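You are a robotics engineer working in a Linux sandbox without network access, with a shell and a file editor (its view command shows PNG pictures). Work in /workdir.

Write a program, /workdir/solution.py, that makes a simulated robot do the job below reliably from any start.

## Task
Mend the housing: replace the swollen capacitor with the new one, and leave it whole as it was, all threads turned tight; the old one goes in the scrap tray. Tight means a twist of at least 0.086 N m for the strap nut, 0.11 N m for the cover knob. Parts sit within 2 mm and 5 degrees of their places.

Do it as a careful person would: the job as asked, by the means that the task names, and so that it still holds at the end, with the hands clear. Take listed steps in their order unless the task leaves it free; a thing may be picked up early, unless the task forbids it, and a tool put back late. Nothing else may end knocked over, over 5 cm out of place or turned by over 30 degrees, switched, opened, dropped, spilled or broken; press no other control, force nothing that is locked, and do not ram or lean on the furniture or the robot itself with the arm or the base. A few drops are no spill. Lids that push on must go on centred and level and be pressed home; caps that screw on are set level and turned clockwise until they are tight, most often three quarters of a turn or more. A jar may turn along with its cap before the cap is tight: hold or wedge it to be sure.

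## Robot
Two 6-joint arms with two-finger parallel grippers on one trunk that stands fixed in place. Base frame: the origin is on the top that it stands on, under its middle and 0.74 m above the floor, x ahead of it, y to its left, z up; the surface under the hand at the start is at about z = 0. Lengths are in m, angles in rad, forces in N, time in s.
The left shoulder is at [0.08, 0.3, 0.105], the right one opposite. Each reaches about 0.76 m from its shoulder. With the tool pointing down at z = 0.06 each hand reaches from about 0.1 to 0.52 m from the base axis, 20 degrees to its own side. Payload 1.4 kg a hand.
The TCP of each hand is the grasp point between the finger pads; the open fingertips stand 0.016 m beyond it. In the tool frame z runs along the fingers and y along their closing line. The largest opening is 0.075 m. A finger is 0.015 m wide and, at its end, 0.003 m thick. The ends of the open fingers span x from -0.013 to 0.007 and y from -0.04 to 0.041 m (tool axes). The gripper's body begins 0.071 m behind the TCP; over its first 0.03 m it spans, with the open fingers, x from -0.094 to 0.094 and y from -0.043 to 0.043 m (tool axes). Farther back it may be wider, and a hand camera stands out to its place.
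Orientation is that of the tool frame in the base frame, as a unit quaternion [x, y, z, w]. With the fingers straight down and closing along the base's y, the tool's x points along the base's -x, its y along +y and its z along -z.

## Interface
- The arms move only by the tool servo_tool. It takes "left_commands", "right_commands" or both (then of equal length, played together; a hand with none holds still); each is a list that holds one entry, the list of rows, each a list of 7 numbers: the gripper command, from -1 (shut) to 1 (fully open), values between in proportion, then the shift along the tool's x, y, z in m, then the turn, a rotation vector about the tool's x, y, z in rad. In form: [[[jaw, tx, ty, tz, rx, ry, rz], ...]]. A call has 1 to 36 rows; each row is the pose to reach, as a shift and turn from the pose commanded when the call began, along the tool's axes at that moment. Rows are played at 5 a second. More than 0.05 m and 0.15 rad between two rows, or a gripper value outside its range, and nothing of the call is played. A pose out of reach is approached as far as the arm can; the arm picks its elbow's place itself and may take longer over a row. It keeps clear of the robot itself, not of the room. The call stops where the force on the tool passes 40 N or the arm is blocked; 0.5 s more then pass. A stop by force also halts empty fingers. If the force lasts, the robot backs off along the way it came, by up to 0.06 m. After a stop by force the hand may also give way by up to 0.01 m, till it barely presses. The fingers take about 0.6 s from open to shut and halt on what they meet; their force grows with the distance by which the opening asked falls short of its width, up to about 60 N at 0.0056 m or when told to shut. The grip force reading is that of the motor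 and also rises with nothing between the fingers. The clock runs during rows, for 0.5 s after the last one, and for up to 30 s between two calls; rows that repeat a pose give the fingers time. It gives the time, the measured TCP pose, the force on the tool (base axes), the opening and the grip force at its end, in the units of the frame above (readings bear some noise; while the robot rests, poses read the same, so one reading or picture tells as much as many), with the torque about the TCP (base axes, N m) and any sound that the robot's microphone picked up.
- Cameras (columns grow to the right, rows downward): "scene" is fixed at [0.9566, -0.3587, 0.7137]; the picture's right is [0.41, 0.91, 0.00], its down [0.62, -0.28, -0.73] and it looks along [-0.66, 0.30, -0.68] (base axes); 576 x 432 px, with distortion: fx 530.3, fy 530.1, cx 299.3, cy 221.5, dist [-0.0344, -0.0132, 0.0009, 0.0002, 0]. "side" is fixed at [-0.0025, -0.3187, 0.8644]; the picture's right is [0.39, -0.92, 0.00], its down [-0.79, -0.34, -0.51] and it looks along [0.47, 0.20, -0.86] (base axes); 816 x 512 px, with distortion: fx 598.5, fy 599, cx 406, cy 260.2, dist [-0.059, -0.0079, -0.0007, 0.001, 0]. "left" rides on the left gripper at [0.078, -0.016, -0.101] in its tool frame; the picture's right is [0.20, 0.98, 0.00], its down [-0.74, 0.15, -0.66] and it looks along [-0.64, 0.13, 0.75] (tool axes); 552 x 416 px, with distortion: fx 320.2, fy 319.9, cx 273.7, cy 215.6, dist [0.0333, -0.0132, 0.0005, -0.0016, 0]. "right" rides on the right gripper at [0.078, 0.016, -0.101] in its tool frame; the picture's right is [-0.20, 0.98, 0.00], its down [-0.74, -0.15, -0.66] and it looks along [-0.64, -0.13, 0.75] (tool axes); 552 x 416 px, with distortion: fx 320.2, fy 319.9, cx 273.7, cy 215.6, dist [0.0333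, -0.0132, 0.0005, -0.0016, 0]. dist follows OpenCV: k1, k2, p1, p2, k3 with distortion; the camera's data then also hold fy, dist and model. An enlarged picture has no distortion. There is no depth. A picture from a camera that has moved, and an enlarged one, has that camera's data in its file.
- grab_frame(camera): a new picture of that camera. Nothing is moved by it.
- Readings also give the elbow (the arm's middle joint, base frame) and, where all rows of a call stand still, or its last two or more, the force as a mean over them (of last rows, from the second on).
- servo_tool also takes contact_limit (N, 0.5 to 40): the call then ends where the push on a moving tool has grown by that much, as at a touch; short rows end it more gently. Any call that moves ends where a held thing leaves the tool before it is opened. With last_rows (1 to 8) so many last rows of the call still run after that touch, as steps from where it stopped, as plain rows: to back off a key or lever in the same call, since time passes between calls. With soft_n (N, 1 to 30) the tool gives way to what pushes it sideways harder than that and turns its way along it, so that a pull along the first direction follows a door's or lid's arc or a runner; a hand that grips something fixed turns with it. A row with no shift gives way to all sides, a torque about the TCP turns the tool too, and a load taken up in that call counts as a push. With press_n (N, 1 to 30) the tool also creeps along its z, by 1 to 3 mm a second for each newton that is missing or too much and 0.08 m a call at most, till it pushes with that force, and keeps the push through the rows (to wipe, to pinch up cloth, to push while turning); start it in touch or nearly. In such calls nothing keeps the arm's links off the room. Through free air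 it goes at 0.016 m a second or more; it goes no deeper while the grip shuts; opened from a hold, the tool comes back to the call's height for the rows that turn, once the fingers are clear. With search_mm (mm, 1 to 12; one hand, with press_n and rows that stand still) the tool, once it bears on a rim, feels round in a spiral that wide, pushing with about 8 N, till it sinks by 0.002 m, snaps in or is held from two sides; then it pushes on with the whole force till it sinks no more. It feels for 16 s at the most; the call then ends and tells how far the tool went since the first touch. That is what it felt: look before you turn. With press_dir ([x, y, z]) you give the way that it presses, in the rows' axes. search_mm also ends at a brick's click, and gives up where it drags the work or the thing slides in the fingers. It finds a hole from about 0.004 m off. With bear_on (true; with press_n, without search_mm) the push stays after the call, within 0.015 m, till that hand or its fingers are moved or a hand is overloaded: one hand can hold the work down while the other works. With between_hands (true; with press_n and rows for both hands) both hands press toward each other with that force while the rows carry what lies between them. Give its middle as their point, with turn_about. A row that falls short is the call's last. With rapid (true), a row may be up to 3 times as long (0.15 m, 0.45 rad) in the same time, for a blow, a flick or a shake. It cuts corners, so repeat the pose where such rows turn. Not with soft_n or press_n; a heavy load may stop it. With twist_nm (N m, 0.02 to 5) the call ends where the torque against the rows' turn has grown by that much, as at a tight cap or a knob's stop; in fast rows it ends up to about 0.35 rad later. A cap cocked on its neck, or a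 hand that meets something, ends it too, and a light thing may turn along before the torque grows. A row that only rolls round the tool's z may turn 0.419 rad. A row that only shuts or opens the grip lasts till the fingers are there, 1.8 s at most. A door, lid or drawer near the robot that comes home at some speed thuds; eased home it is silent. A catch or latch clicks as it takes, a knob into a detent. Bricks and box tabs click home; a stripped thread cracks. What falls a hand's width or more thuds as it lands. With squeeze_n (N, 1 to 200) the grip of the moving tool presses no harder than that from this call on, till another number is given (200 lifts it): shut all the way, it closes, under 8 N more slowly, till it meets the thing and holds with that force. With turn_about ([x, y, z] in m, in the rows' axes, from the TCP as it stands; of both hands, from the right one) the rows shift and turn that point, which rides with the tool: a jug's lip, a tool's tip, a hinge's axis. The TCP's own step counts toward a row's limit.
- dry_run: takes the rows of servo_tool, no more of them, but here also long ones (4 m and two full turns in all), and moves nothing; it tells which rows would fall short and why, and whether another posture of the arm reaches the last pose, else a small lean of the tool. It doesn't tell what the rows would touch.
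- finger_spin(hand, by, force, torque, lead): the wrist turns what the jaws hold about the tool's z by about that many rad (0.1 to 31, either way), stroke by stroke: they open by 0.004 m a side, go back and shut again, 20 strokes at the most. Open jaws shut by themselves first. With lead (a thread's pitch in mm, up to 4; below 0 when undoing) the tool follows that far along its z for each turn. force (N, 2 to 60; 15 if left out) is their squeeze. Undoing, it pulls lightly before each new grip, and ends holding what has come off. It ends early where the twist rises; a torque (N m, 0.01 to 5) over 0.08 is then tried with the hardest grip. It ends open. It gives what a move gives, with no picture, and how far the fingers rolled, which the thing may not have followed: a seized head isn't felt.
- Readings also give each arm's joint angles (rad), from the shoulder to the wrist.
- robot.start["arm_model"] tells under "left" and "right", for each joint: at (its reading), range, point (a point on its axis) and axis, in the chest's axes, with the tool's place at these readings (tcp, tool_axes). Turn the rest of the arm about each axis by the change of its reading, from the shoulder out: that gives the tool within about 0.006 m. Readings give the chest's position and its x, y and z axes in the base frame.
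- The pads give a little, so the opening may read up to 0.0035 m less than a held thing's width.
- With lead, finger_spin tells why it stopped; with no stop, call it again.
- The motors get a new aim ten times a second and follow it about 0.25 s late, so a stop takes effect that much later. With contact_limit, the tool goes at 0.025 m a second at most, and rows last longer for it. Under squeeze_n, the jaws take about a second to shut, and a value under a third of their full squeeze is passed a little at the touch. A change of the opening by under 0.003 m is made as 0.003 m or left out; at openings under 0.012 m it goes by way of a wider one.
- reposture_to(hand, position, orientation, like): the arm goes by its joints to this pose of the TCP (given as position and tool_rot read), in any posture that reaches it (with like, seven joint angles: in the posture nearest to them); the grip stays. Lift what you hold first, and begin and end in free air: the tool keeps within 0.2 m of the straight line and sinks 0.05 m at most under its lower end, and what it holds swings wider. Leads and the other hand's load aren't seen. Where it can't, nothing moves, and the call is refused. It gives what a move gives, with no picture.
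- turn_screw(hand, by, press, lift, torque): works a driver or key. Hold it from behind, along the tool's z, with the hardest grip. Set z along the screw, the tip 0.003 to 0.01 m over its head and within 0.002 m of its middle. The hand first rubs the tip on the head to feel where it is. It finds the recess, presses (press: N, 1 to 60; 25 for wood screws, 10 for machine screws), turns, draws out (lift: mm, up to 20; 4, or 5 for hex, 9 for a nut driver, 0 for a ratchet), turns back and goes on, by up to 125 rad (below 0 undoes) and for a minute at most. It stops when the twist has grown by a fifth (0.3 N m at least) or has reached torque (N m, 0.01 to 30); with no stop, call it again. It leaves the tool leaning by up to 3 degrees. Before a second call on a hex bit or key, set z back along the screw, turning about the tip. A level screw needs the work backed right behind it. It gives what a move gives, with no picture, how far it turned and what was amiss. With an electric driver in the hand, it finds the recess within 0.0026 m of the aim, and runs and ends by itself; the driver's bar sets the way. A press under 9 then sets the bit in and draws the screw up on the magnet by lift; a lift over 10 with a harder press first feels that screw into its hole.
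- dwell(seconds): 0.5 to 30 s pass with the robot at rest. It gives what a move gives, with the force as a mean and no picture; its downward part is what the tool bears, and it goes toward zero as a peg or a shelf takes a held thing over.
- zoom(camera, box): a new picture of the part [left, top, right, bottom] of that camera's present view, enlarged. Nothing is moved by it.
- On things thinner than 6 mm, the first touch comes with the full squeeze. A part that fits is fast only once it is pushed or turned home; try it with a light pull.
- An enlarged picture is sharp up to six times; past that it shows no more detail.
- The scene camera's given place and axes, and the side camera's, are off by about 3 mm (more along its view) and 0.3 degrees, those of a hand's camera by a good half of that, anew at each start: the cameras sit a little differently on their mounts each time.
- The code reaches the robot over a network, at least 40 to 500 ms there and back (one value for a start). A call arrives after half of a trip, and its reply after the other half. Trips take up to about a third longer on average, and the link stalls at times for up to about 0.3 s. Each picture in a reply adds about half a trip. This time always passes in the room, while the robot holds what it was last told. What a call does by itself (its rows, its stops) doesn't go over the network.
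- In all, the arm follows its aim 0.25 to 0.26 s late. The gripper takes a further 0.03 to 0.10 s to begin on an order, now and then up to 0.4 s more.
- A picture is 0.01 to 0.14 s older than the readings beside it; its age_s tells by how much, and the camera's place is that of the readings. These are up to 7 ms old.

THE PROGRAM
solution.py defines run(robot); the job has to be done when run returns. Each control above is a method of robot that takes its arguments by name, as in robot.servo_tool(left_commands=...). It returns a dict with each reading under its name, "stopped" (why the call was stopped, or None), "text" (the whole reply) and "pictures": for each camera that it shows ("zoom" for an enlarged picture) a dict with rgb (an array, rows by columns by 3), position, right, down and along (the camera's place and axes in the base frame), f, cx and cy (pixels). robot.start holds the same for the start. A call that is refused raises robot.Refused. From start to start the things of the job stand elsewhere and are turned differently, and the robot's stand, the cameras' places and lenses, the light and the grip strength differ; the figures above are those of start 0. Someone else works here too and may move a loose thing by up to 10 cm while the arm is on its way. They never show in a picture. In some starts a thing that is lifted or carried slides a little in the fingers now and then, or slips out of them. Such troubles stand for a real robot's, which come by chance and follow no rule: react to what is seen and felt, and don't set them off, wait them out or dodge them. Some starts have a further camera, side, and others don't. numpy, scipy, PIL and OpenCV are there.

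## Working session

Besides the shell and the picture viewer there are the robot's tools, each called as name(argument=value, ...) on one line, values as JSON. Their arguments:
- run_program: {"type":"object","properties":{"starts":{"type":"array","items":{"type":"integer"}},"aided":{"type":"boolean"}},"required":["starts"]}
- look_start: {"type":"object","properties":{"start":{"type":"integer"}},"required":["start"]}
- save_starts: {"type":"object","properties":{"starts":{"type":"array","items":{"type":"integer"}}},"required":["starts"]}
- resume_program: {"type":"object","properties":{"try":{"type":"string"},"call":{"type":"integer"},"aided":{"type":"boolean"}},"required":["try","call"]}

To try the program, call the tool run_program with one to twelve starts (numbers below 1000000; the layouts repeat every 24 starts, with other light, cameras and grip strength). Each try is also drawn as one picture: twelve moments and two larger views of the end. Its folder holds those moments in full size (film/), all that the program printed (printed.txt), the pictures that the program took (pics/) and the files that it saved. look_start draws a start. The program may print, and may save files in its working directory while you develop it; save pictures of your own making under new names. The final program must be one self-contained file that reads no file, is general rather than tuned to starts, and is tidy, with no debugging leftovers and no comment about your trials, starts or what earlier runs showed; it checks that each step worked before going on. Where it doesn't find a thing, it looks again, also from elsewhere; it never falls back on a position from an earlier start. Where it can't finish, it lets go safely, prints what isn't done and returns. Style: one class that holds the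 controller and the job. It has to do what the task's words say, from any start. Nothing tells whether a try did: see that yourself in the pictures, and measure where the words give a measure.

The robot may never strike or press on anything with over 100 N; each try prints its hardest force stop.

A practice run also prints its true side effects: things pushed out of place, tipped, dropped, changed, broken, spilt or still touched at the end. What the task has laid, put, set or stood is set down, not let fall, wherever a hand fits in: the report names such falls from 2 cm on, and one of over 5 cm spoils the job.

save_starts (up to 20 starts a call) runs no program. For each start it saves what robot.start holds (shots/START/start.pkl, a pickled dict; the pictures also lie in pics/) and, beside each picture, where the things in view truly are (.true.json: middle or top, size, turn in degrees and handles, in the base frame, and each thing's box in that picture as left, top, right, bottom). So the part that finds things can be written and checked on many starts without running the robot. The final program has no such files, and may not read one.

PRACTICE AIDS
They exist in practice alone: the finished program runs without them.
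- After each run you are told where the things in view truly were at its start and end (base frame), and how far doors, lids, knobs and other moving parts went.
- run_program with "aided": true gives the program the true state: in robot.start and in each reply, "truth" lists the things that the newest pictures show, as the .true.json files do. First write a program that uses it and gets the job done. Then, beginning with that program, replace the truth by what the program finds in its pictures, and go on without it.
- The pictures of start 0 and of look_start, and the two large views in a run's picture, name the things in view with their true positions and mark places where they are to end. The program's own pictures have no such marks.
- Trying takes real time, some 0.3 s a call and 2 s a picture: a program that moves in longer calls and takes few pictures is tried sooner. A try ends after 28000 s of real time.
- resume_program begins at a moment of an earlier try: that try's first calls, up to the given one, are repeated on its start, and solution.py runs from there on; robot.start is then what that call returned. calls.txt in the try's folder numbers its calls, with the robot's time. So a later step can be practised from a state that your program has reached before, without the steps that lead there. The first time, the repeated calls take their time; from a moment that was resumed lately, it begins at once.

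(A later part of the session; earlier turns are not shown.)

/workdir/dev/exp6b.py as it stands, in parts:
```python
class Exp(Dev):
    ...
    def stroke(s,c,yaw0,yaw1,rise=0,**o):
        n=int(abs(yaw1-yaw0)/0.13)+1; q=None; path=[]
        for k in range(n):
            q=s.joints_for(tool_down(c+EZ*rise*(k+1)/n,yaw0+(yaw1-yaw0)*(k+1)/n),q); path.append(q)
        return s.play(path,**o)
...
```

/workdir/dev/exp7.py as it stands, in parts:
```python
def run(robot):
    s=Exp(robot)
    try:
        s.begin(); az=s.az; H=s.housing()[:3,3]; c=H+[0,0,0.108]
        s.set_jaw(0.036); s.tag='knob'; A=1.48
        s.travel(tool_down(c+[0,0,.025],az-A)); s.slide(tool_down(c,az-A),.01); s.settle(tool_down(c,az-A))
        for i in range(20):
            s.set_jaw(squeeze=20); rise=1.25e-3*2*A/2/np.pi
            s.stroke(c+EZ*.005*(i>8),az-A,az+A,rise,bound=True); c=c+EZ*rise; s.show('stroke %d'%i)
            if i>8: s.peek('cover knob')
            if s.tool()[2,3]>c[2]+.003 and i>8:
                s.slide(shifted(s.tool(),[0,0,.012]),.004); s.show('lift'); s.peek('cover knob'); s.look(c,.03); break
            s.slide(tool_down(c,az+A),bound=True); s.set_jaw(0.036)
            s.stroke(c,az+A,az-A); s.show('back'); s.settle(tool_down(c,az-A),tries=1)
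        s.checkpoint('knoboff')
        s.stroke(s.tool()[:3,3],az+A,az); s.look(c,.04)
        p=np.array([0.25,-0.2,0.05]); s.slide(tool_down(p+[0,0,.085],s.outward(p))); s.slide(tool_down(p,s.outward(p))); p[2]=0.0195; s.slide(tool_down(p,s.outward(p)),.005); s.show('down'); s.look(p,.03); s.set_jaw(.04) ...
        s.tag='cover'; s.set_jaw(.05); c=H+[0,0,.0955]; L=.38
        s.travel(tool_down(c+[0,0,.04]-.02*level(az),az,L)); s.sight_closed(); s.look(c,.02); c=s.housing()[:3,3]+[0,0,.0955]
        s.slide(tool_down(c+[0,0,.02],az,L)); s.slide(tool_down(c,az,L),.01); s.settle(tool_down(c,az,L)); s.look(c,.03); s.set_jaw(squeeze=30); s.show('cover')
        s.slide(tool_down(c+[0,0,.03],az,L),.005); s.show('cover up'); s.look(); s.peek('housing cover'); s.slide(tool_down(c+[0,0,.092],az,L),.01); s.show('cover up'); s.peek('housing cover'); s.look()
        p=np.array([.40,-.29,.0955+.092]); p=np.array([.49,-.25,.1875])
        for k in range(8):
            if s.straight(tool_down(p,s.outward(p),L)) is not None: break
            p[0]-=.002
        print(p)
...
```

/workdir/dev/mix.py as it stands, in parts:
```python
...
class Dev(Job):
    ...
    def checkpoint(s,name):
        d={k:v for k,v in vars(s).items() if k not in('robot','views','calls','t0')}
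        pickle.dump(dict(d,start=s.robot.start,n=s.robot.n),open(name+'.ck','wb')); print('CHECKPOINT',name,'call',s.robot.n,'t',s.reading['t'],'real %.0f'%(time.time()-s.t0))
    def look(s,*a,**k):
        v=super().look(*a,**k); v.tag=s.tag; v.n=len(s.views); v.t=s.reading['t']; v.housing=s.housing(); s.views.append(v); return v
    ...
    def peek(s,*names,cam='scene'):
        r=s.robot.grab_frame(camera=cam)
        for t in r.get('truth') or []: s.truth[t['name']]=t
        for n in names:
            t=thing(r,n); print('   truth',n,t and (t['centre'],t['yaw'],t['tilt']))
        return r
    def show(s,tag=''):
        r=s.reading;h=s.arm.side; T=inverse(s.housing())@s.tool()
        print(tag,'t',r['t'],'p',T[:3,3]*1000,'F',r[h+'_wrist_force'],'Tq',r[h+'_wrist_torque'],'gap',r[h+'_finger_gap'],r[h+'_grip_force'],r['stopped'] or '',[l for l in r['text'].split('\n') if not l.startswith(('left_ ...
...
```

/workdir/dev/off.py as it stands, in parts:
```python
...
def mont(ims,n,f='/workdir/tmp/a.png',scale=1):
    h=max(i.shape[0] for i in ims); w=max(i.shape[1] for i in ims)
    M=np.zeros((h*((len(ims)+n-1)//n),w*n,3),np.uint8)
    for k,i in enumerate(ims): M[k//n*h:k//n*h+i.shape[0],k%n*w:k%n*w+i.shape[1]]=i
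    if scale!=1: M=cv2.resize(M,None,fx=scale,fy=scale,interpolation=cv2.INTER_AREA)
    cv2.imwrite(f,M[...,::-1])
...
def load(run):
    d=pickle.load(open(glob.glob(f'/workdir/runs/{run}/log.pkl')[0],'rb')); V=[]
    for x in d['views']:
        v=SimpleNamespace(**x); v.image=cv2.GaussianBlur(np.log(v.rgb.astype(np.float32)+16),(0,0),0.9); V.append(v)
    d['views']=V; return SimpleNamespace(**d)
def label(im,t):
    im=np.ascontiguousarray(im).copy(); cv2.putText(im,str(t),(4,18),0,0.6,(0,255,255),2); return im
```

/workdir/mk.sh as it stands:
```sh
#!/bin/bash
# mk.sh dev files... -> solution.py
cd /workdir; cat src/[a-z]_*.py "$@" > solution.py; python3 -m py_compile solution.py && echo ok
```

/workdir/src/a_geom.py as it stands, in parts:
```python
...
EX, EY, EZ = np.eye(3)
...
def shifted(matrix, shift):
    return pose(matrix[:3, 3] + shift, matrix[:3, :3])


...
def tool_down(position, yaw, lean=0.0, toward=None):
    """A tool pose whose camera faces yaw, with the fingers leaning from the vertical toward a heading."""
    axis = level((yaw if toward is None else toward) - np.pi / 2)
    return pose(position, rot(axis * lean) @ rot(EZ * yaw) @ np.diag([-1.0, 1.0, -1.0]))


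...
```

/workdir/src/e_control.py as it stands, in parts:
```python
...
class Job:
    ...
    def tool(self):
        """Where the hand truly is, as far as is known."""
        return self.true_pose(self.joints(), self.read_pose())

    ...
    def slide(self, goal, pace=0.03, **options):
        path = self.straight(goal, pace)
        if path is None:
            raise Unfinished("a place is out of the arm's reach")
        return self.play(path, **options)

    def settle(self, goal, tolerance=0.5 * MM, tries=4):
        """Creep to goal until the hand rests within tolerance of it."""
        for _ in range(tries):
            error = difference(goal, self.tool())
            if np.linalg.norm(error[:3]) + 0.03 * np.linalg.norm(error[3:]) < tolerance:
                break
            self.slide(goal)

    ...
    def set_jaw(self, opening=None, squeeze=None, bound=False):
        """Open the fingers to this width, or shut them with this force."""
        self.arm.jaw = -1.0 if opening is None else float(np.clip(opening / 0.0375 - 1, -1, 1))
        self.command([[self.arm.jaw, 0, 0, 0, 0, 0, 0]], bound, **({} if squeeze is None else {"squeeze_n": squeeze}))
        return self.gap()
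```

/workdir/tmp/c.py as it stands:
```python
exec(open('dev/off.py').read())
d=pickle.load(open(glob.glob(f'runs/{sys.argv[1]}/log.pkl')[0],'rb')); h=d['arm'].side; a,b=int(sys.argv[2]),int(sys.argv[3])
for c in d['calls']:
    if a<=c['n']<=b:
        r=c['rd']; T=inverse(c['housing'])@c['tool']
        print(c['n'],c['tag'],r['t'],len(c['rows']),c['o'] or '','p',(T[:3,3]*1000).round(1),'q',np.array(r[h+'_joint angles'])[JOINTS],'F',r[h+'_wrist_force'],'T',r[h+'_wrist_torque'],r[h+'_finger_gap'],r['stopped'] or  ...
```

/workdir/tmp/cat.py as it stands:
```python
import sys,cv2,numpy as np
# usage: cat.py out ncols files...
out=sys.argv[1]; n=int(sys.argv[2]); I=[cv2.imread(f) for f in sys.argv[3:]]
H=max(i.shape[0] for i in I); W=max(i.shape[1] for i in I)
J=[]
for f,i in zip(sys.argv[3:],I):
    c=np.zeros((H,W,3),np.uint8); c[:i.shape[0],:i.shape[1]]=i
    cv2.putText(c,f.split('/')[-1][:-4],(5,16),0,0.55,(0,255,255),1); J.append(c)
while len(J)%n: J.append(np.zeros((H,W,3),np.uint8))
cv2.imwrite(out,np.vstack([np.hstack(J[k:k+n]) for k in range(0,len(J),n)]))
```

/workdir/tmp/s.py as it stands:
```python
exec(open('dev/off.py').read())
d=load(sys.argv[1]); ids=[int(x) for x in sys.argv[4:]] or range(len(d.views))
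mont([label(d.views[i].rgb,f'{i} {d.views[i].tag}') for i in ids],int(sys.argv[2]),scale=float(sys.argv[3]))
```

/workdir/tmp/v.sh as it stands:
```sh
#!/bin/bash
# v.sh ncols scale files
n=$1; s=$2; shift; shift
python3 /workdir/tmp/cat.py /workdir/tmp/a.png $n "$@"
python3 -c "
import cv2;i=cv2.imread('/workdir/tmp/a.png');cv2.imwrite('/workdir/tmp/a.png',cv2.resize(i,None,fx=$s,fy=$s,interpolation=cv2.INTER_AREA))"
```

run_program(starts=[16], aided=true)

```text
start 16: the program ran to its end; ended at 231 s after 152 calls; force stops 2, the hardest at 42 N; side effects: none; picture: runs/014_start16/film.png
truly, at the start (base frame, m): brown switch housing middle [0.376, -0.137, 0.049], turned -17.0 degrees; housing cover middle [0.376, -0.137, 0.052], turned -17.0 degrees; new capacitor middle [0.67, -0.077, 0.021], turned 40.0 degrees; cover knob middle [0.376, -0.137, 0.097], turned -17.0 degrees; scrap top [0.13, -0.075, 0.004], turned -9.0 degrees; switch housing leaflet middle [0.406, 0.135, 0.133], turned 8.0 degrees; scrap tray middle [0.13, -0.075, 0.015], turned -9.0 degrees; spares board middle [0.692, -0.102, 0.01], turned 36.0 degrees
truly, at the end (base frame, m): brown switch housing middle [0.274, -0.187, 0.049], turned -9.0 degrees; housing cover middle [0.273, -0.187, 0.052], turned -10.0 degrees; new capacitor middle [0.67, -0.077, 0.021], turned 40.0 degrees; cover knob middle [0.274, -0.187, 0.103], turned 168.0 degrees; scrap top [0.13, -0.075, 0.004], turned -9.0 degrees; switch housing leaflet middle [0.406, 0.135, 0.133], turned 8.0 degrees; scrap tray middle [0.13, -0.075, 0.015], turned -9.0 degrees; spares board middle [0.692, -0.102, 0.01], turned 36.0 degrees
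.137, 0.103], -124.0, 0)
lift t 161.3 p [ -1.62  -1.6  117.71] F [-1.9, -2.7, -8.8] Tq [0.0, -0.04, 0.02] gap 0.0244 16.3  
   truth cover knob ([0.376, -0.137, 0.103], -123.0, 0)
CHECKPOINT knoboff call 77 t 161.3 real 103
down t 171.1 p [-127.29  -82.82  108.37] F [-0.1, -0.5, 1.7] Tq [-0.04, 0.07, -0.01] gap 0.0 0.0 stopped in row 13 (right hand): the force on the tool passed its limit at 42 N (the readings are from after the stop); the commanded pose is now the measured one ['stops so far: 2, the hardest at 42 N']
   truth cover knob ([0.274, -0.187, 0.103], 168.0, 0)
sight 0.02 111 [ 1.28  1.95 -2.84  0.28  0.01 -0.  ]
cover t 183.1 p [ 0.03  1.57 96.33] F [1.1, 0.0, 0.3] Tq [0.0, 0.01, -0.02] gap 0.0 31.5  ['stops so far: 2, the hardest at 42 N']
cover up t 184.9 p [  1.26   0.7  126.71] F [-1.1, -0.1, -1.7] Tq [0.07, -0.03, 0.01] gap 0.0 31.6  ['stops so far: 2, the hardest at 42 N']
   truth housing cover ([0.273, -0.187, 0.052], -10.0, 0)
cover up t 187.0 p [  0.01  -1.47 186.44] F [-2.5, -0.8, -2.4] Tq [0.01, -0.01, -0.01] gap 0.0 31.8  ['stops so far: 2, the hardest at 42 N']
   truth housing cover ([0.273, -0.187, 0.052], -10.0, 0)
[ 0.49 -0.25  0.19]
set t 191.7 p [127.85 -99.15  77.75] F [2.2, 0.5, 0.6] Tq [0.0, 0.0, -0.01] gap 0.0 32.0  ['stops so far: 2, the hardest at 42 N']
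   truth housing cover ([0.273, -0.187, 0.052], -10.0, 0)
CHECKPOINT open call 111 t 194.2 real 124
{'name': 'brown switch housing', 'centre': [0.274, -0.187, 0.049], 'size': [0.14, 0.14, 0.097], 'yaw': -9.0, 'tilt': 0, 'foot_top_z': [0.0, 0.097]}
{'name': 'housing cover', 'centre': [0.273, -0.187, 0.052], 'size': [0.124, 0.124, 0.072], 'yaw': -10.0, 'tilt': 0, 'foot_top_z': [0.016, 0.088]}
{'name': 'new capacitor', 'centre': [0.67, -0.077, 0.021], 'size': [0.038, 0.02, 0.037], 'yaw': 40.0, 'tilt': 90, 'foot_top_z': [0.011, 0.031]}
{'name': 'cover knob', 'centre': [0.274, -0.187, 0.103], 'size': [0.025, 0.025, 0.018], 'yaw': 168.0, 'tilt': 0, 'foot_top_z': [0.094, 0.112]}
{'name': 'scrap', 'top': [0.13, -0.075, 0.004], 'size': [0.124, 0.104], 'yaw': -9.0}
{'name': 'switch housing leaflet', 'centre': [0.406, 0.135, 0.133], 'size': [0.42, 0.193, 0.265], 'yaw': 8.0, 'tilt': 0, 'foot_top_z': [0.0, 0.265]}
{'name': 'scrap tray', 'centre': [0.13, -0.075, 0.015], 'size': [0.13, 0.11, 0.03], 'yaw': -9.0, 'tilt': 0, 'foot_top_z': [0.0, 0.03]}
{'name': 'spares board', 'centre': [0.692, -0.102, 0.01], 'size': [0.12, 0.12, 0.02], 'yaw': 36.0, 'tilt': 0, 'foot_top_z': [0.0, 0.02]}
```

```bash
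cd /workdir && sed -n 7,32p runs/014_start16/printed.txt | cut -c1-200; python3 tmp/c.py 014_start16 60 82 | cut -c1-200
```

```text
stroke 0 t 27.7 p [ -0.44  -1.75 107.44] F [0.3, 1.2, 0.7] Tq [0.09, -0.1, -0.03] gap 0.0241 16.3  
back t 34.7 p [ -2.4    2.05 107.7 ] F [-1.6, 0.1, -0.8] Tq [0.0, -0.02, 0.06] gap 0.0362 0.0  
stroke 1 t 42.4 p [ -0.91  -1.34 110.22] F [-1.9, -0.8, -0.6] Tq [0.03, -0.19, -0.06] gap 0.0244 16.4  
back t 49.5 p [ -1.44   2.49 108.7 ] F [4.3, 1.1, 1.0] Tq [-0.03, 0.0, 0.03] gap 0.0355 0.0  
stroke 2 t 57.0 p [ -0.52  -1.48 110.21] F [1.9, 2.2, 0.4] Tq [0.0, -0.26, -0.05] gap 0.0238 16.7  
back t 64.3 p [  1.1    0.57 109.9 ] F [2.1, 0.8, 0.8] Tq [0.0, 0.05, 0.06] gap 0.0358 0.0  
stroke 3 t 72.0 p [ -0.73  -1.21 109.82] F [1.3, 1.0, 1.5] Tq [0.05, -0.19, -0.02] gap 0.0243 16.3  
back t 78.9 p [  0.38   1.69 110.12] F [2.3, 0.9, 1.2] Tq [0.0, 0.01, 0.05] gap 0.0363 0.0  
stroke 4 t 86.5 p [ -0.1   -2.43 111.42] F [4.4, 4.1, 1.7] Tq [-0.09, 0.15, -0.04] gap 0.0244 15.9  
back t 93.7 p [ -1.44   0.86 109.9 ] F [-2.2, -0.6, -1.5] Tq [0.01, -0.01, 0.01] gap 0.0364 0.1  
stroke 5 t 101.2 p [ -0.69  -1.81 114.32] F [4.6, 3.8, 2.4] Tq [-0.06, 0.19, -0.03] gap 0.0238 16.9  
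back t 108.3 p [ -0.12   1.74 109.21] F [5.2, 1.0, 1.3] Tq [0.04, 0.04, 0.05] gap 0.0358 0.0  
stroke 6 t 115.9 p [ -0.36  -1.85 112.73] F [3.5, 2.6, 2.2] Tq [-0.03, 0.03, -0.05] gap 0.0244 16.1  
back t 122.9 p [  0.31   2.36 112.51] F [2.4, 1.9, 1.1] Tq [0.03, 0.02, 0.03] gap 0.0364 0.2  
stroke 7 t 130.4 p [ -0.42  -2.17 112.82] F [1.5, 0.8, 1.3] Tq [0.01, -0.16, -0.05] gap 0.0243 15.4  
back t 137.8 p [ -1.28   1.46 112.61] F [1.2, 1.1, 1.9] Tq [0.07, 0.0, 0.03] gap 0.0363 0.1  
stroke 8 t 145.4 p [ -1.    -0.75 113.41] F [1.8, 1.6, 2.0] Tq [0.06, -0.15, -0.08] gap 0.0238 16.6  
back t 152.4 p [ -1.19  -0.44 112.31] F [3.6, 0.1, 1.4] Tq [-0.05, 0.01, 0.04] gap 0.0358 0.0  
stroke 9 t 160.1 p [ -0.61  -1.29 116.92] F [0.5, 0.6, 1.0] Tq [0.03, -0.18, -0.06] gap 0.0244 16.3  
   truth cover knob ([0.376, -0.137, 0.103], -124.0, 0)
lift t 161.3 p [ -1.62  -1.6  117.71] F [-1.9, -2.7, -8.8] Tq [0.0, -0.04, 0.02] gap 0.0244 16.3  
   truth cover knob ([0.376, -0.137, 0.103], -123.0, 0)
CHECKPOINT knoboff call 77 t 161.3 real 103
down t 171.1 p [-127.29  -82.82  108.37] F [-0.1, -0.5, 1.7] Tq [-0.04, 0.07, -0.01] gap 0.0 0.0 stopped in row 13 (right hand): the force on the tool passed its limit at 42 N (the readings are from a
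   truth cover knob ([0.274, -0.187, 0.103], 168.0, 0)
sight 0.02 111 [ 1.28  1.95 -2.84  0.28  0.01 -0.  ]
60 knob 125.2 1 {'squeeze_n': 20} p [ -0.1   0.8 111.8] q [0.34 0.34 1.49 1.31 1.55 1.4 ] F [2.1, 0.7, 0.4] T [0.04, -0.06, 0.01] 0.0244 
61 knob 130.4 23  p [ -0.4  -2.2 112.8] q [ 0.58  0.34  1.47  1.32  1.55 -1.31] F [1.5, 0.8, 1.3] T [0.01, -0.16, -0.05] 0.0243 
62 knob 131.7 1  p [ -0.8  -1.7 112.7] q [ 0.59  0.34  1.48  1.32  1.55 -1.31] F [0.8, -0.6, -0.6] T [0.08, 0.06, -0.04] 0.0243 
63 knob 132.6 1  p [ -1.6   0.  112.6] q [ 0.59  0.34  1.48  1.32  1.55 -1.31] F [0.8, 1.0, 0.3] T [-0.02, -0.01, -0.01] 0.0363 
64 knob 137.8 23  p [ -1.3   1.5 112.6] q [0.35 0.35 1.46 1.33 1.55 1.39] F [1.2, 1.1, 1.9] T [0.07, 0.0, 0.03] 0.0363 
65 knob 138.6 1  p [ -0.7  -0.8 112.7] q [0.34 0.34 1.48 1.32 1.55 1.4 ] F [-1.2, -1.2, -0.4] T [0.07, 0.04, 0.01] 0.0363 
66 knob 140.2 1 {'squeeze_n': 20} p [  0.9  -0.8 112.1] q [0.34 0.34 1.49 1.31 1.55 1.41] F [-3.1, -0.7, -0.3] T [0.01, 0.05, 0.09] 0.0238 
67 knob 145.4 23  p [ -1.   -0.7 113.4] q [ 0.59  0.34  1.48  1.32  1.55 -1.31] F [1.8, 1.6, 2.0] T [0.06, -0.15, -0.08] 0.0238 
68 knob 146.2 1  p [ -1.4  -0.6 113.2] q [ 0.59  0.34  1.47  1.33  1.55 -1.32] F [-2.8, -2.4, -0.1] T [0.2, -0.18, -0.04] 0.0238 
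69 knob 147.2 1  p [ -1.4  -0.2 113.2] q [ 0.59  0.34  1.47  1.33  1.55 -1.31] F [-0.3, -0.4, -0.7] T [0.04, 0.01, -0.02] 0.0358 
70 knob 152.4 23  p [ -1.2  -0.4 112.3] q [0.34 0.34 1.48 1.32 1.56 1.39] F [3.6, 0.1, 1.4] T [-0.05, 0.01, 0.04] 0.0358 
71 knob 153.1 1  p [  0.4  -0.5 114.8] q [0.34 0.34 1.47 1.33 1.56 1.4 ] F [2.4, 0.7, 1.9] T [-0.03, 0.01, 0.01] 0.0358 
72 knob 154.9 1 {'squeeze_n': 20} p [  1.3  -0.4 115.6] q [0.34 0.34 1.46 1.33 1.56 1.4 ] F [0.0, 0.8, 0.8] T [-0.01, -0.03, 0.04] 0.0244 
73 knob 160.1 23  p [ -0.6  -1.3 116.9] q [ 0.59  0.35  1.45  1.34  1.55 -1.31] F [0.5, 0.6, 1.0] T [0.03, -0.18, -0.06] 0.0244 
75 knob 161.3 3  p [ -1.6  -1.6 117.7] q [ 0.59  0.37  1.42  1.38  1.55 -1.31] F [-1.9, -2.7, -8.8] T [0.0, -0.04, 0.02] 0.0244 
78 knob 164.5 12  p [ -1.    0.8 117.5] q [0.47 0.5  1.23 1.41 1.55 0.03] F [3.4, 1.2, -3.8] T [0.06, 0.11, 0.08] 0.0244 
80 knob 166.9 5  p [-117.4  -75.7  140.5] q [ 0.48 -0.06  1.82  1.36  1.55  0.05] F [2.2, 0.5, 0.6] T [0.03, -0.01, 0.09] 0.0109 stopped in row 5 (right hand): the held thing left the tool; the comman
81 knob 168.0 4  p [-119.2  -76.8  116.7] q [ 0.48 -0.06  1.92  1.28  1.55  0.05] F [0.4, -0.7, -1.0] T [0.02, 0.01, 0.04] 0.0 stopped in row 3 (right hand): the force on the tool passed its limit at 
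82 knob 171.1 20  p [-127.3  -82.8  108.4] q [ 0.48 -0.11  1.99  1.24  1.55  0.04] F [-0.1, -0.5, 1.7] T [-0.04, 0.07, -0.01] 0.0 stopped in row 13 (right hand): the force on the tool passed its limit
```

```bash
cd /workdir && python3 - <<'E'
s=open('dev/exp7.py').read()
a=s.index("        for i in range(20)"); b=s.index("        s.checkpoint('knoboff')")
s=s[:a]+'''        for i in range(20):
            s.set_jaw(squeeze=20); rise=1.25e-3*2*A/2/np.pi
            s.stroke(c,az-A,az+A,rise,bound=True); c=c+EZ*rise
            if i>8:
                T=s.tool(); s.slide(shifted(T,[0,0,.009]),.004,bound=True); s.show('pull %d %.1f'%(i,(s.tool()-T)[2,3]*1000)); s.peek('cover knob')
                if s.tool()[2,3]>T[2,3]+.005:
                    s.slide(shifted(s.tool(),[0,0,.008]),.004); s.show('lift'); s.peek('cover knob'); s.look(c,.03); break
                s.slide(T,bound=True)
            s.set_jaw(0.036)
            s.stroke(c,az+A,az-A); s.settle(tool_down(c,az-A),tries=1)
        else: return
'''+s[b:]
open('dev/exp7.py','w').write(s)
E
./mk.sh dev/mix.py dev/exp6b.py dev/exp7.py
```

```text
ok
```

run_program(starts=[16], aided=true)

```text
start 16: the program ran to its end; ended at 265 s after 161 calls; force stops 0; side effects: none; picture: runs/015_start16/film.png
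truly, at the start (base frame, m): brown switch housing middle [0.376, -0.137, 0.049], turned -17.0 degrees; housing cover middle [0.376, -0.137, 0.052], turned -17.0 degrees; new capacitor middle [0.67, -0.077, 0.021], turned 40.0 degrees; cover knob middle [0.376, -0.137, 0.097], turned -17.0 degrees; scrap top [0.13, -0.075, 0.004], turned -9.0 degrees; switch housing leaflet middle [0.406, 0.135, 0.133], turned 8.0 degrees; scrap tray middle [0.13, -0.075, 0.015], turned -9.0 degrees; spares board middle [0.692, -0.102, 0.01], turned 36.0 degrees
truly, at the end (base frame, m): brown switch housing middle [0.376, -0.137, 0.049], turned -17.0 degrees; capacitor strap middle [0.367, -0.167, 0.062], turned -17.0 degrees; housing cover middle [0.494, -0.249, 0.036], turned -32.0 degrees; new capacitor middle [0.67, -0.077, 0.021], turned 40.0 degrees; strap nut middle [0.337, -0.157, 0.064], turned -17.0 degrees; strap nut middle [0.397, -0.176, 0.064], turned -17.0 degrees; cover knob middle [0.251, -0.199, 0.009], turned -63.0 degrees; swollen capacitor middle [0.367, -0.167, 0.037], turned -17.0 degrees; scrap top [0.13, -0.075, 0.004], turned -9.0 degrees; switch housing leaflet middle [0.406, 0.135, 0.133], turned 8.0 degrees; scrap tray middle [0.13, -0.075, 0.015], turned -9.0 degrees; spares board middle [0.692, -0.102, 0.01], turned 36.0 degrees
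1.3] Tq [0.05, -0.01, 0.0] gap 0.0244 16.3  
   truth cover knob ([0.377, -0.136, 0.123], 21.0, 0)
CHECKPOINT knoboff call 93 t 202.7 real 128
down t 210.5 p [-57.89 127.19  27.87] F [-4.0, -0.9, 12.1] Tq [0.36, -1.33, 0.02] gap 0.0244 16.4  
   truth cover knob ([0.251, -0.199, 0.009], -63.0, 0)
sight 0.93 112 [0.03 2.41 0.91 0.4  0.8  0.  ]
cover t 220.1 p [ 0.32 -0.1  95.55] F [0.7, 0.8, 2.2] Tq [0.0, 0.05, -0.01] gap 0.027 26.3  
cover up t 221.9 p [ -0.78   0.75 123.83] F [-0.3, 0.5, -3.3] Tq [0.01, -0.05, 0.03] gap 0.027 25.6  
   truth housing cover ([0.375, -0.137, 0.08], -12.0, 0)
cover up t 224.1 p [ -0.52   0.4  187.35] F [-3.9, -2.6, -4.6] Tq [0.05, -0.06, -0.03] gap 0.027 26.1  
   truth housing cover ([0.375, -0.137, 0.144], -11.0, 0)
[ 0.49 -0.25  0.19]
set t 228.8 p [ -65.36 -148.22   80.47] F [5.4, 1.0, 1.1] Tq [-0.05, 0.11, -0.01] gap 0.027 26.3  
   truth housing cover ([0.494, -0.249, 0.036], -32.0, 0)
CHECKPOINT open call 124 t 231.2 real 149
{'name': 'brown switch housing', 'centre': [0.376, -0.137, 0.049], 'size': [0.14, 0.14, 0.097], 'yaw': -17.0, 'tilt': 0, 'foot_top_z': [0.0, 0.097]}
{'name': 'housing cover', 'centre': [0.494, -0.249, 0.036], 'size': [0.124, 0.124, 0.072], 'yaw': -32.0, 'tilt': 0, 'foot_top_z': [0.0, 0.072]}
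{'name': 'new capacitor', 'centre': [0.67, -0.077, 0.021], 'size': [0.038, 0.02, 0.037], 'yaw': 40.0, 'tilt': 90, 'foot_top_z': [0.011, 0.031]}
{'name': 'cover knob', 'centre': [0.251, -0.199, 0.009], 'size': [0.025, 0.025, 0.018], 'yaw': -63.0, 'tilt': 0, 'foot_top_z': [0.0, 0.018]}
{'name': 'scrap', 'top': [0.13, -0.075, 0.004], 'size': [0.124, 0.104], 'yaw': -9.0}
{'name': 'switch housing leaflet', 'centre': [0.406, 0.135, 0.133], 'size': [0.42, 0.193, 0.265], 'yaw': 8.0, 'tilt': 0, 'foot_top_z': [0.0, 0.265]}
{'name': 'scrap tray', 'centre': [0.13, -0.075, 0.015], 'size': [0.13, 0.11, 0.03], 'yaw': -9.0, 'tilt': 0, 'foot_top_z': [0.0, 0.03]}
{'name': 'spares board', 'centre': [0.692, -0.102, 0.01], 'size': [0.12, 0.12, 0.02], 'yaw': 36.0, 'tilt': 0, 'foot_top_z': [0.0, 0.02]}
{'name': 'strap nut', 'centre': [0.397, -0.176, 0.064], 'size': [0.018, 0.018, 0.012], 'yaw': -17.0, 'tilt': 0, 'foot_top_z': [0.058, 0.07]}
{'name': 'swollen capacitor', 'centre': [0.367, -0.167, 0.037], 'size': [0.038, 0.02, 0.037], 'yaw': -17.0, 'tilt': 0, 'foot_top_z': [0.018, 0.055]}
{'name': 'capacitor strap', 'centre': [0.367, -0.167, 0.062], 'size': [0.074, 0.013, 0.014], 'yaw': -17.0, 'tilt': 0, 'foot_top_z': [0.055, 0.069]}
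```

```bash
cd /workdir && sed -n 7,40p runs/015_start16/printed.txt | cut -c1-200
```

```text
pull 9 0.5 t 153.3 p [ -1.57   1.4  114.8 ] F [-1.0, -2.0, -7.3] Tq [0.06, -0.12, 0.02] gap 0.0244 16.6  
   truth cover knob ([0.376, -0.137, 0.103], -125.0, 0)
pull 10 0.5 t 170.1 p [ -0.84   1.48 116.89] F [-4.1, -4.2, -6.3] Tq [0.06, -0.08, 0.01] gap 0.0241 16.5  
   truth cover knob ([0.376, -0.137, 0.103], 42.0, 0)
pull 11 1.0 t 185.6 p [ -1.18   1.5  118.68] F [-1.1, -2.2, -9.8] Tq [0.01, -0.06, 0.0] gap 0.0241 16.1  
   truth cover knob ([0.376, -0.137, 0.104], -149.0, 0)
pull 12 9.7 t 201.5 p [ -1.28   0.57 125.41] F [-0.5, -1.6, -1.1] Tq [0.04, -0.01, 0.03] gap 0.0244 16.5  
   truth cover knob ([0.376, -0.137, 0.114], 21.0, 0)
lift t 202.7 p [ -0.69   0.19 134.21] F [-1.8, 0.8, -1.3] Tq [0.05, -0.01, 0.0] gap 0.0244 16.3  
   truth cover knob ([0.377, -0.136, 0.123], 21.0, 0)
CHECKPOINT knoboff call 93 t 202.7 real 128
down t 210.5 p [-57.89 127.19  27.87] F [-4.0, -0.9, 12.1] Tq [0.36, -1.33, 0.02] gap 0.0244 16.4  
   truth cover knob ([0.251, -0.199, 0.009], -63.0, 0)
sight 0.93 112 [0.03 2.41 0.91 0.4  0.8  0.  ]
cover t 220.1 p [ 0.32 -0.1  95.55] F [0.7, 0.8, 2.2] Tq [0.0, 0.05, -0.01] gap 0.027 26.3  
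cover up t 221.9 p [ -0.78   0.75 123.83] F [-0.3, 0.5, -3.3] Tq [0.01, -0.05, 0.03] gap 0.027 25.6  
   truth housing cover ([0.375, -0.137, 0.08], -12.0, 0)
cover up t 224.1 p [ -0.52   0.4  187.35] F [-3.9, -2.6, -4.6] Tq [0.05, -0.06, -0.03] gap 0.027 26.1  
   truth housing cover ([0.375, -0.137, 0.144], -11.0, 0)
[ 0.49 -0.25  0.19]
set t 228.8 p [ -65.36 -148.22   80.47] F [5.4, 1.0, 1.1] Tq [-0.05, 0.11, -0.01] gap 0.027 26.3  
   truth housing cover ([0.494, -0.249, 0.036], -32.0, 0)
CHECKPOINT open call 124 t 231.2 real 149
{'name': 'brown switch housing', 'centre': [0.376, -0.137, 0.049], 'size': [0.14, 0.14, 0.097], 'yaw': -17.0, 'tilt': 0, 'foot_top_z': [0.0, 0.097]}
{'name': 'housing cover', 'centre': [0.494, -0.249, 0.036], 'size': [0.124, 0.124, 0.072], 'yaw': -32.0, 'tilt': 0, 'foot_top_z': [0.0, 0.072]}
{'name': 'new capacitor', 'centre': [0.67, -0.077, 0.021], 'size': [0.038, 0.02, 0.037], 'yaw': 40.0, 'tilt': 90, 'foot_top_z': [0.011, 0.031]}
{'name': 'cover knob', 'centre': [0.251, -0.199, 0.009], 'size': [0.025, 0.025, 0.018], 'yaw': -63.0, 'tilt': 0, 'foot_top_z': [0.0, 0.018]}
{'name': 'scrap', 'top': [0.13, -0.075, 0.004], 'size': [0.124, 0.104], 'yaw': -9.0}
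{'name': 'switch housing leaflet', 'centre': [0.406, 0.135, 0.133], 'size': [0.42, 0.193, 0.265], 'yaw': 8.0, 'tilt': 0, 'foot_top_z': [0.0, 0.265]}
{'name': 'scrap tray', 'centre': [0.13, -0.075, 0.015], 'size': [0.13, 0.11, 0.03], 'yaw': -9.0, 'tilt': 0, 'foot_top_z': [0.0, 0.03]}
{'name': 'spares board', 'centre': [0.692, -0.102, 0.01], 'size': [0.12, 0.12, 0.02], 'yaw': 36.0, 'tilt': 0, 'foot_top_z': [0.0, 0.02]}
{'name': 'strap nut', 'centre': [0.397, -0.176, 0.064], 'size': [0.018, 0.018, 0.012], 'yaw': -17.0, 'tilt': 0, 'foot_top_z': [0.058, 0.07]}
{'name': 'swollen capacitor', 'centre': [0.367, -0.167, 0.037], 'size': [0.038, 0.02, 0.037], 'yaw': -17.0, 'tilt': 0, 'foot_top_z': [0.018, 0.055]}
{'name': 'capacitor strap', 'centre': [0.367, -0.167, 0.062], 'size': [0.074, 0.013, 0.014], 'yaw': -17.0, 'tilt': 0, 'foot_top_z': [0.055, 0.069]}
```

```bash
cd /workdir
python3 - <<'E'
exec(open('dev/off.py').read())
d=load('015_start16'); V=[v for v in d.views if v.tag=='in']; print(len(V),[v.n for v in V])
mont([label(v.rgb,v.n) for v in V[:9]],3)
E
```

```text
9 [14, 15, 16, 17, 18, 19, 20, 21, 22]
```

View /workdir/tmp/a.png

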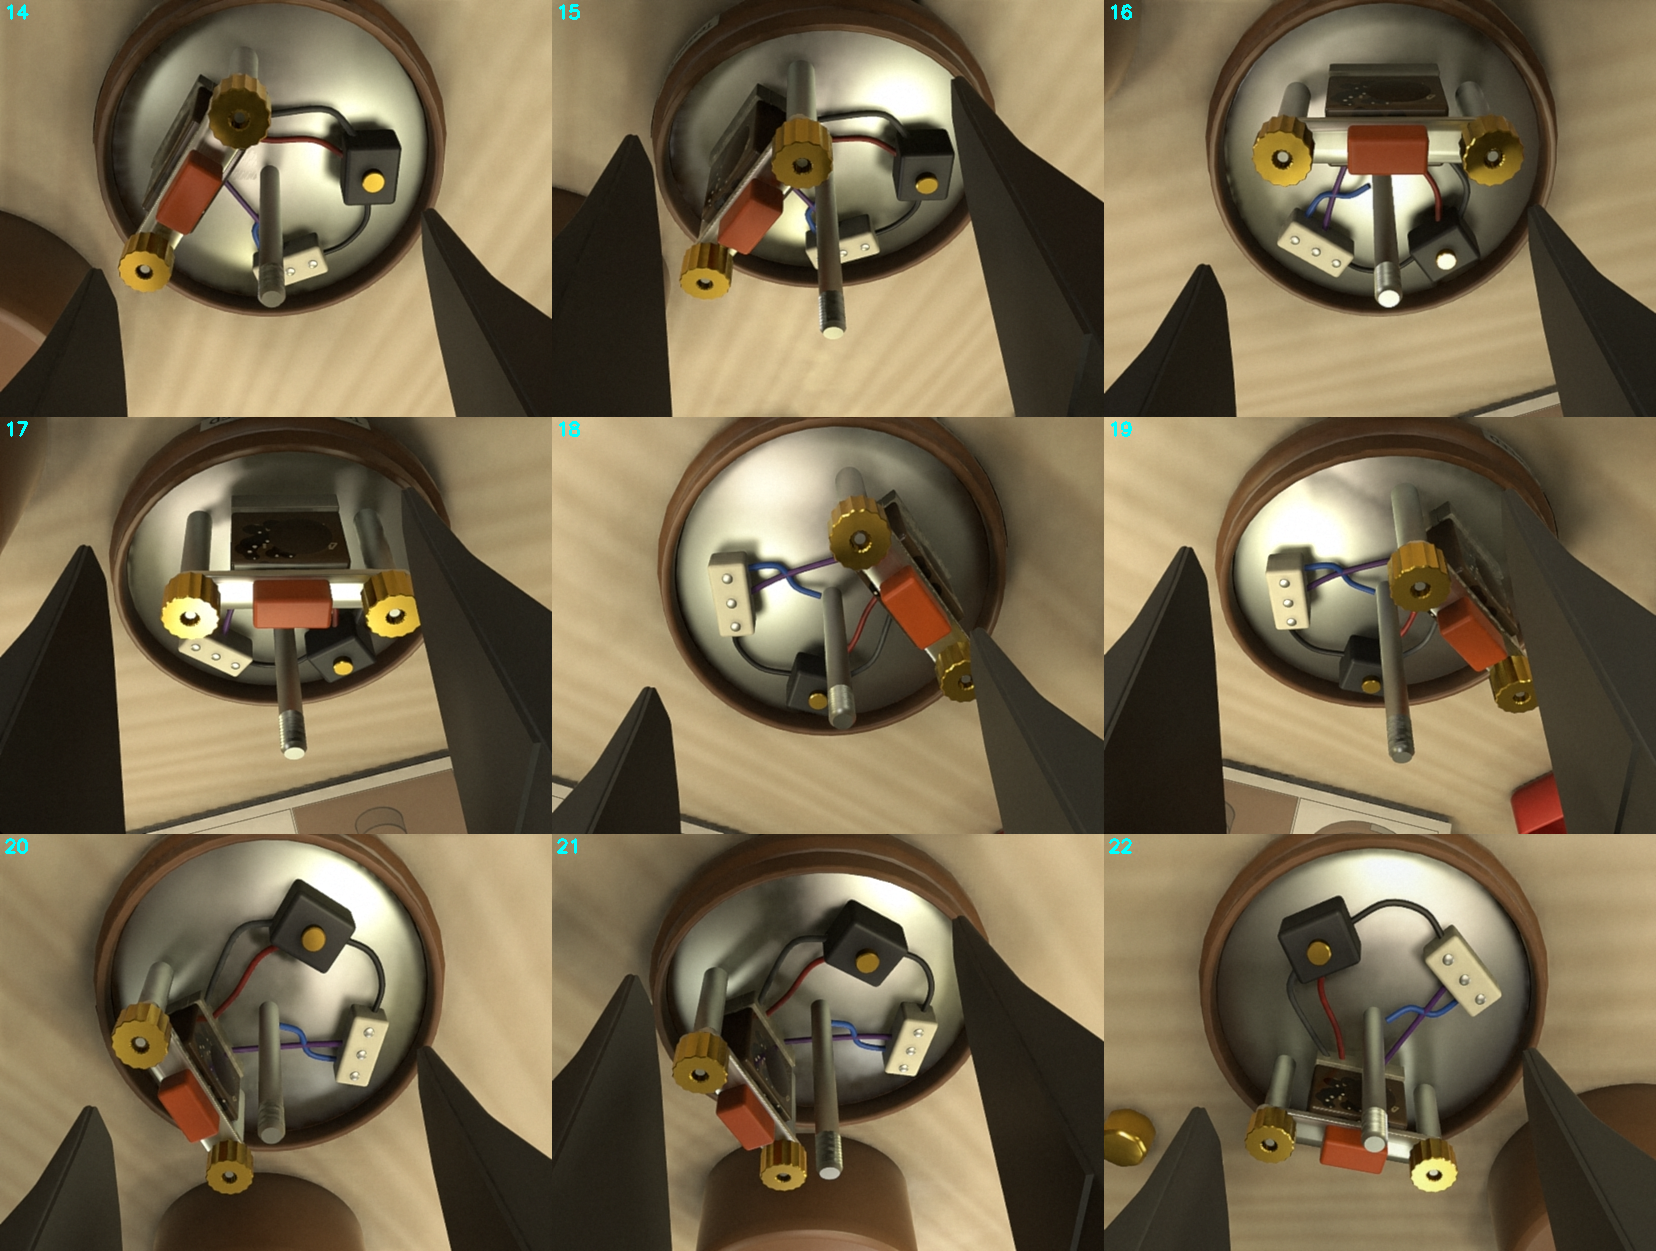

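```bash
cd /workdir && python3 tmp/c.py 015_start16 93 104 | cut -c1-200; ls runs/015_start16/film runs/015_start16/pics | head -80 | tr '\n' ' '; python3 tmp/s.py 015_start16 3 0.8 5 6 7 8 10 12
```

```text
94 knob 205.9 12  p [  0.4  -0.1 135.3] q [0.46 0.51 1.15 1.48 1.55 0.04] F [1.0, 0.6, -0.1] T [-0.03, 0.02, 0.08] 0.0244 
96 knob 207.6 5  p [-59.2 124.4 134.5] q [ 0.47 -0.04  1.83  1.35  1.55  0.05] F [2.4, 2.0, 0.3] T [-0.03, 0.04, 0.06] 0.0244 
97 knob 208.8 3  p [-57.2 127.1  48.7] q [ 0.49 -0.    2.14  1.    1.55  0.05] F [0.4, -0.4, 0.9] T [-0.01, 0.07, 0.01] 0.0244 
98 knob 210.5 6  p [-57.9 127.2  27.9] q [0.48 0.03 2.2  0.92 1.55 0.04] F [-4.0, -0.9, 12.1] T [0.36, -1.33, 0.02] 0.0244 
100 knob 211.6 1  p [-57.5 126.   27. ] q [0.48 0.03 2.2  0.9  1.55 0.04] F [-2.9, -0.3, 9.8] T [0.18, -1.01, 0.02] 0.0404 
102 knob 213.1 4  p [-57.5 123.3 125.7] q [ 0.47 -0.03  1.85  1.32  1.55  0.04] F [-1.0, -0.4, -1.1] T [0.08, -0.05, -0.02] 0.0405 
104 cover 214.1 1  p [-58.  123.5 126.2] q [ 0.47 -0.03  1.85  1.32  1.55  0.04] F [0.0, -0.5, -0.1] T [0.02, -0.03, 0.02] 0.0505 
runs/015_start16/film: 00_0s.png 01_17s.png 02_47s.png 03_68s.png 04_89s.png 05_116s.png 06_138s.png 07_170s.png 08_200s.png 09_213s.png 10_242s.png 11_265s.png  runs/015_start16/pics: 000_left.json 000_left.png 000_right.json 000_right.png 000_scene.json 000_scene.png 000_side.json 000_side.png 002_zoom.json 002_zoom.png 004_zoom.json 004_zoom.png 007_zoom.json 007_zoom.png 009_zoom.json 009_zoom.png 012_zoom.json 012_zoom.png 087_scene.json 087_scene.png 096_scene.json 096_scene.png 105_scene.json 105_scene.png 114_scene.json 114_scene.png 116_scene.json 116_scene.png 117_zoom.json 117_zoom.png 119_zoom.json 119_zoom.png 123_zoom.json 123_zoom.png 125_zoom.json 125_zoom.png 127_scene.json 127_scene.png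 130_zoom.json 130_zoom.png 131_zoom.json 131_zoom.png 135_zoom.json 135_zoom.png 138_right.json 138_right.png 139_scene.json 139_scene.png 141_scene.json 141_scene.png 142_right.json 142_right.png 147_scene.json 147_scene.png 151_zoom.json 151_zoom.png 155_zoom.json 155_zoom.png 159_zoom.json 159_zoom.png 164_zoom.json 164_zoom.png 168_zoom.json 168_zoom.png 172_zoom.json 
```

View /workdir/tmp/a.png

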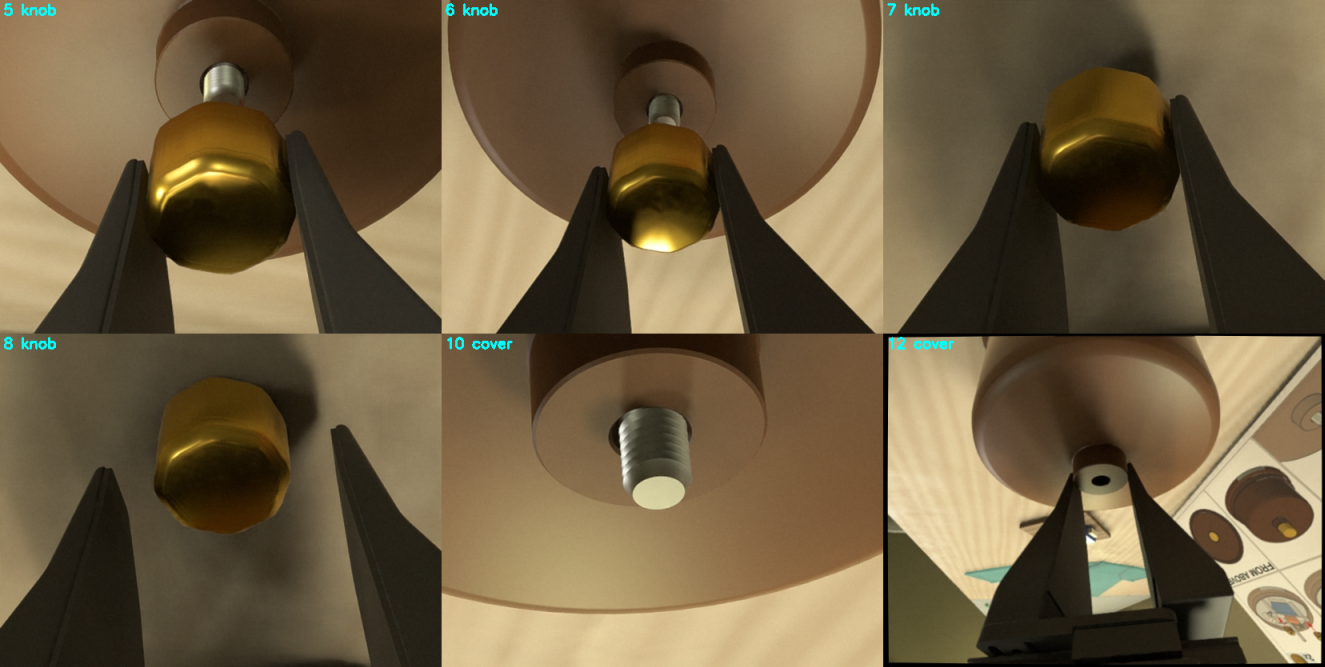

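```bash
cd /workdir && ls runs/006_start16/s*; tmp/v.sh 3 0.9 runs/006_start16/s01_fs.png runs/006_start16/s03_fs.png runs/006_start16/s04_fs.png runs/006_start16/s05_fs.png runs/015_start16/film/09_213s.png runs/015_start16/film/11_265s.png
```

```text
runs/006_start16/s00_f.png
runs/006_start16/s01_fs.png
runs/006_start16/s02_f.png
runs/006_start16/s03_fs.png
runs/006_start16/s04_fs.png
runs/006_start16/s05_fs.png
runs/006_start16/s06_k.png
runs/006_start16/s07_k.png
runs/006_start16/s08_k.png
runs/006_start16/s09_k.png
runs/006_start16/s10_k.png
runs/006_start16/s11_k.png
runs/006_start16/solution.py
```

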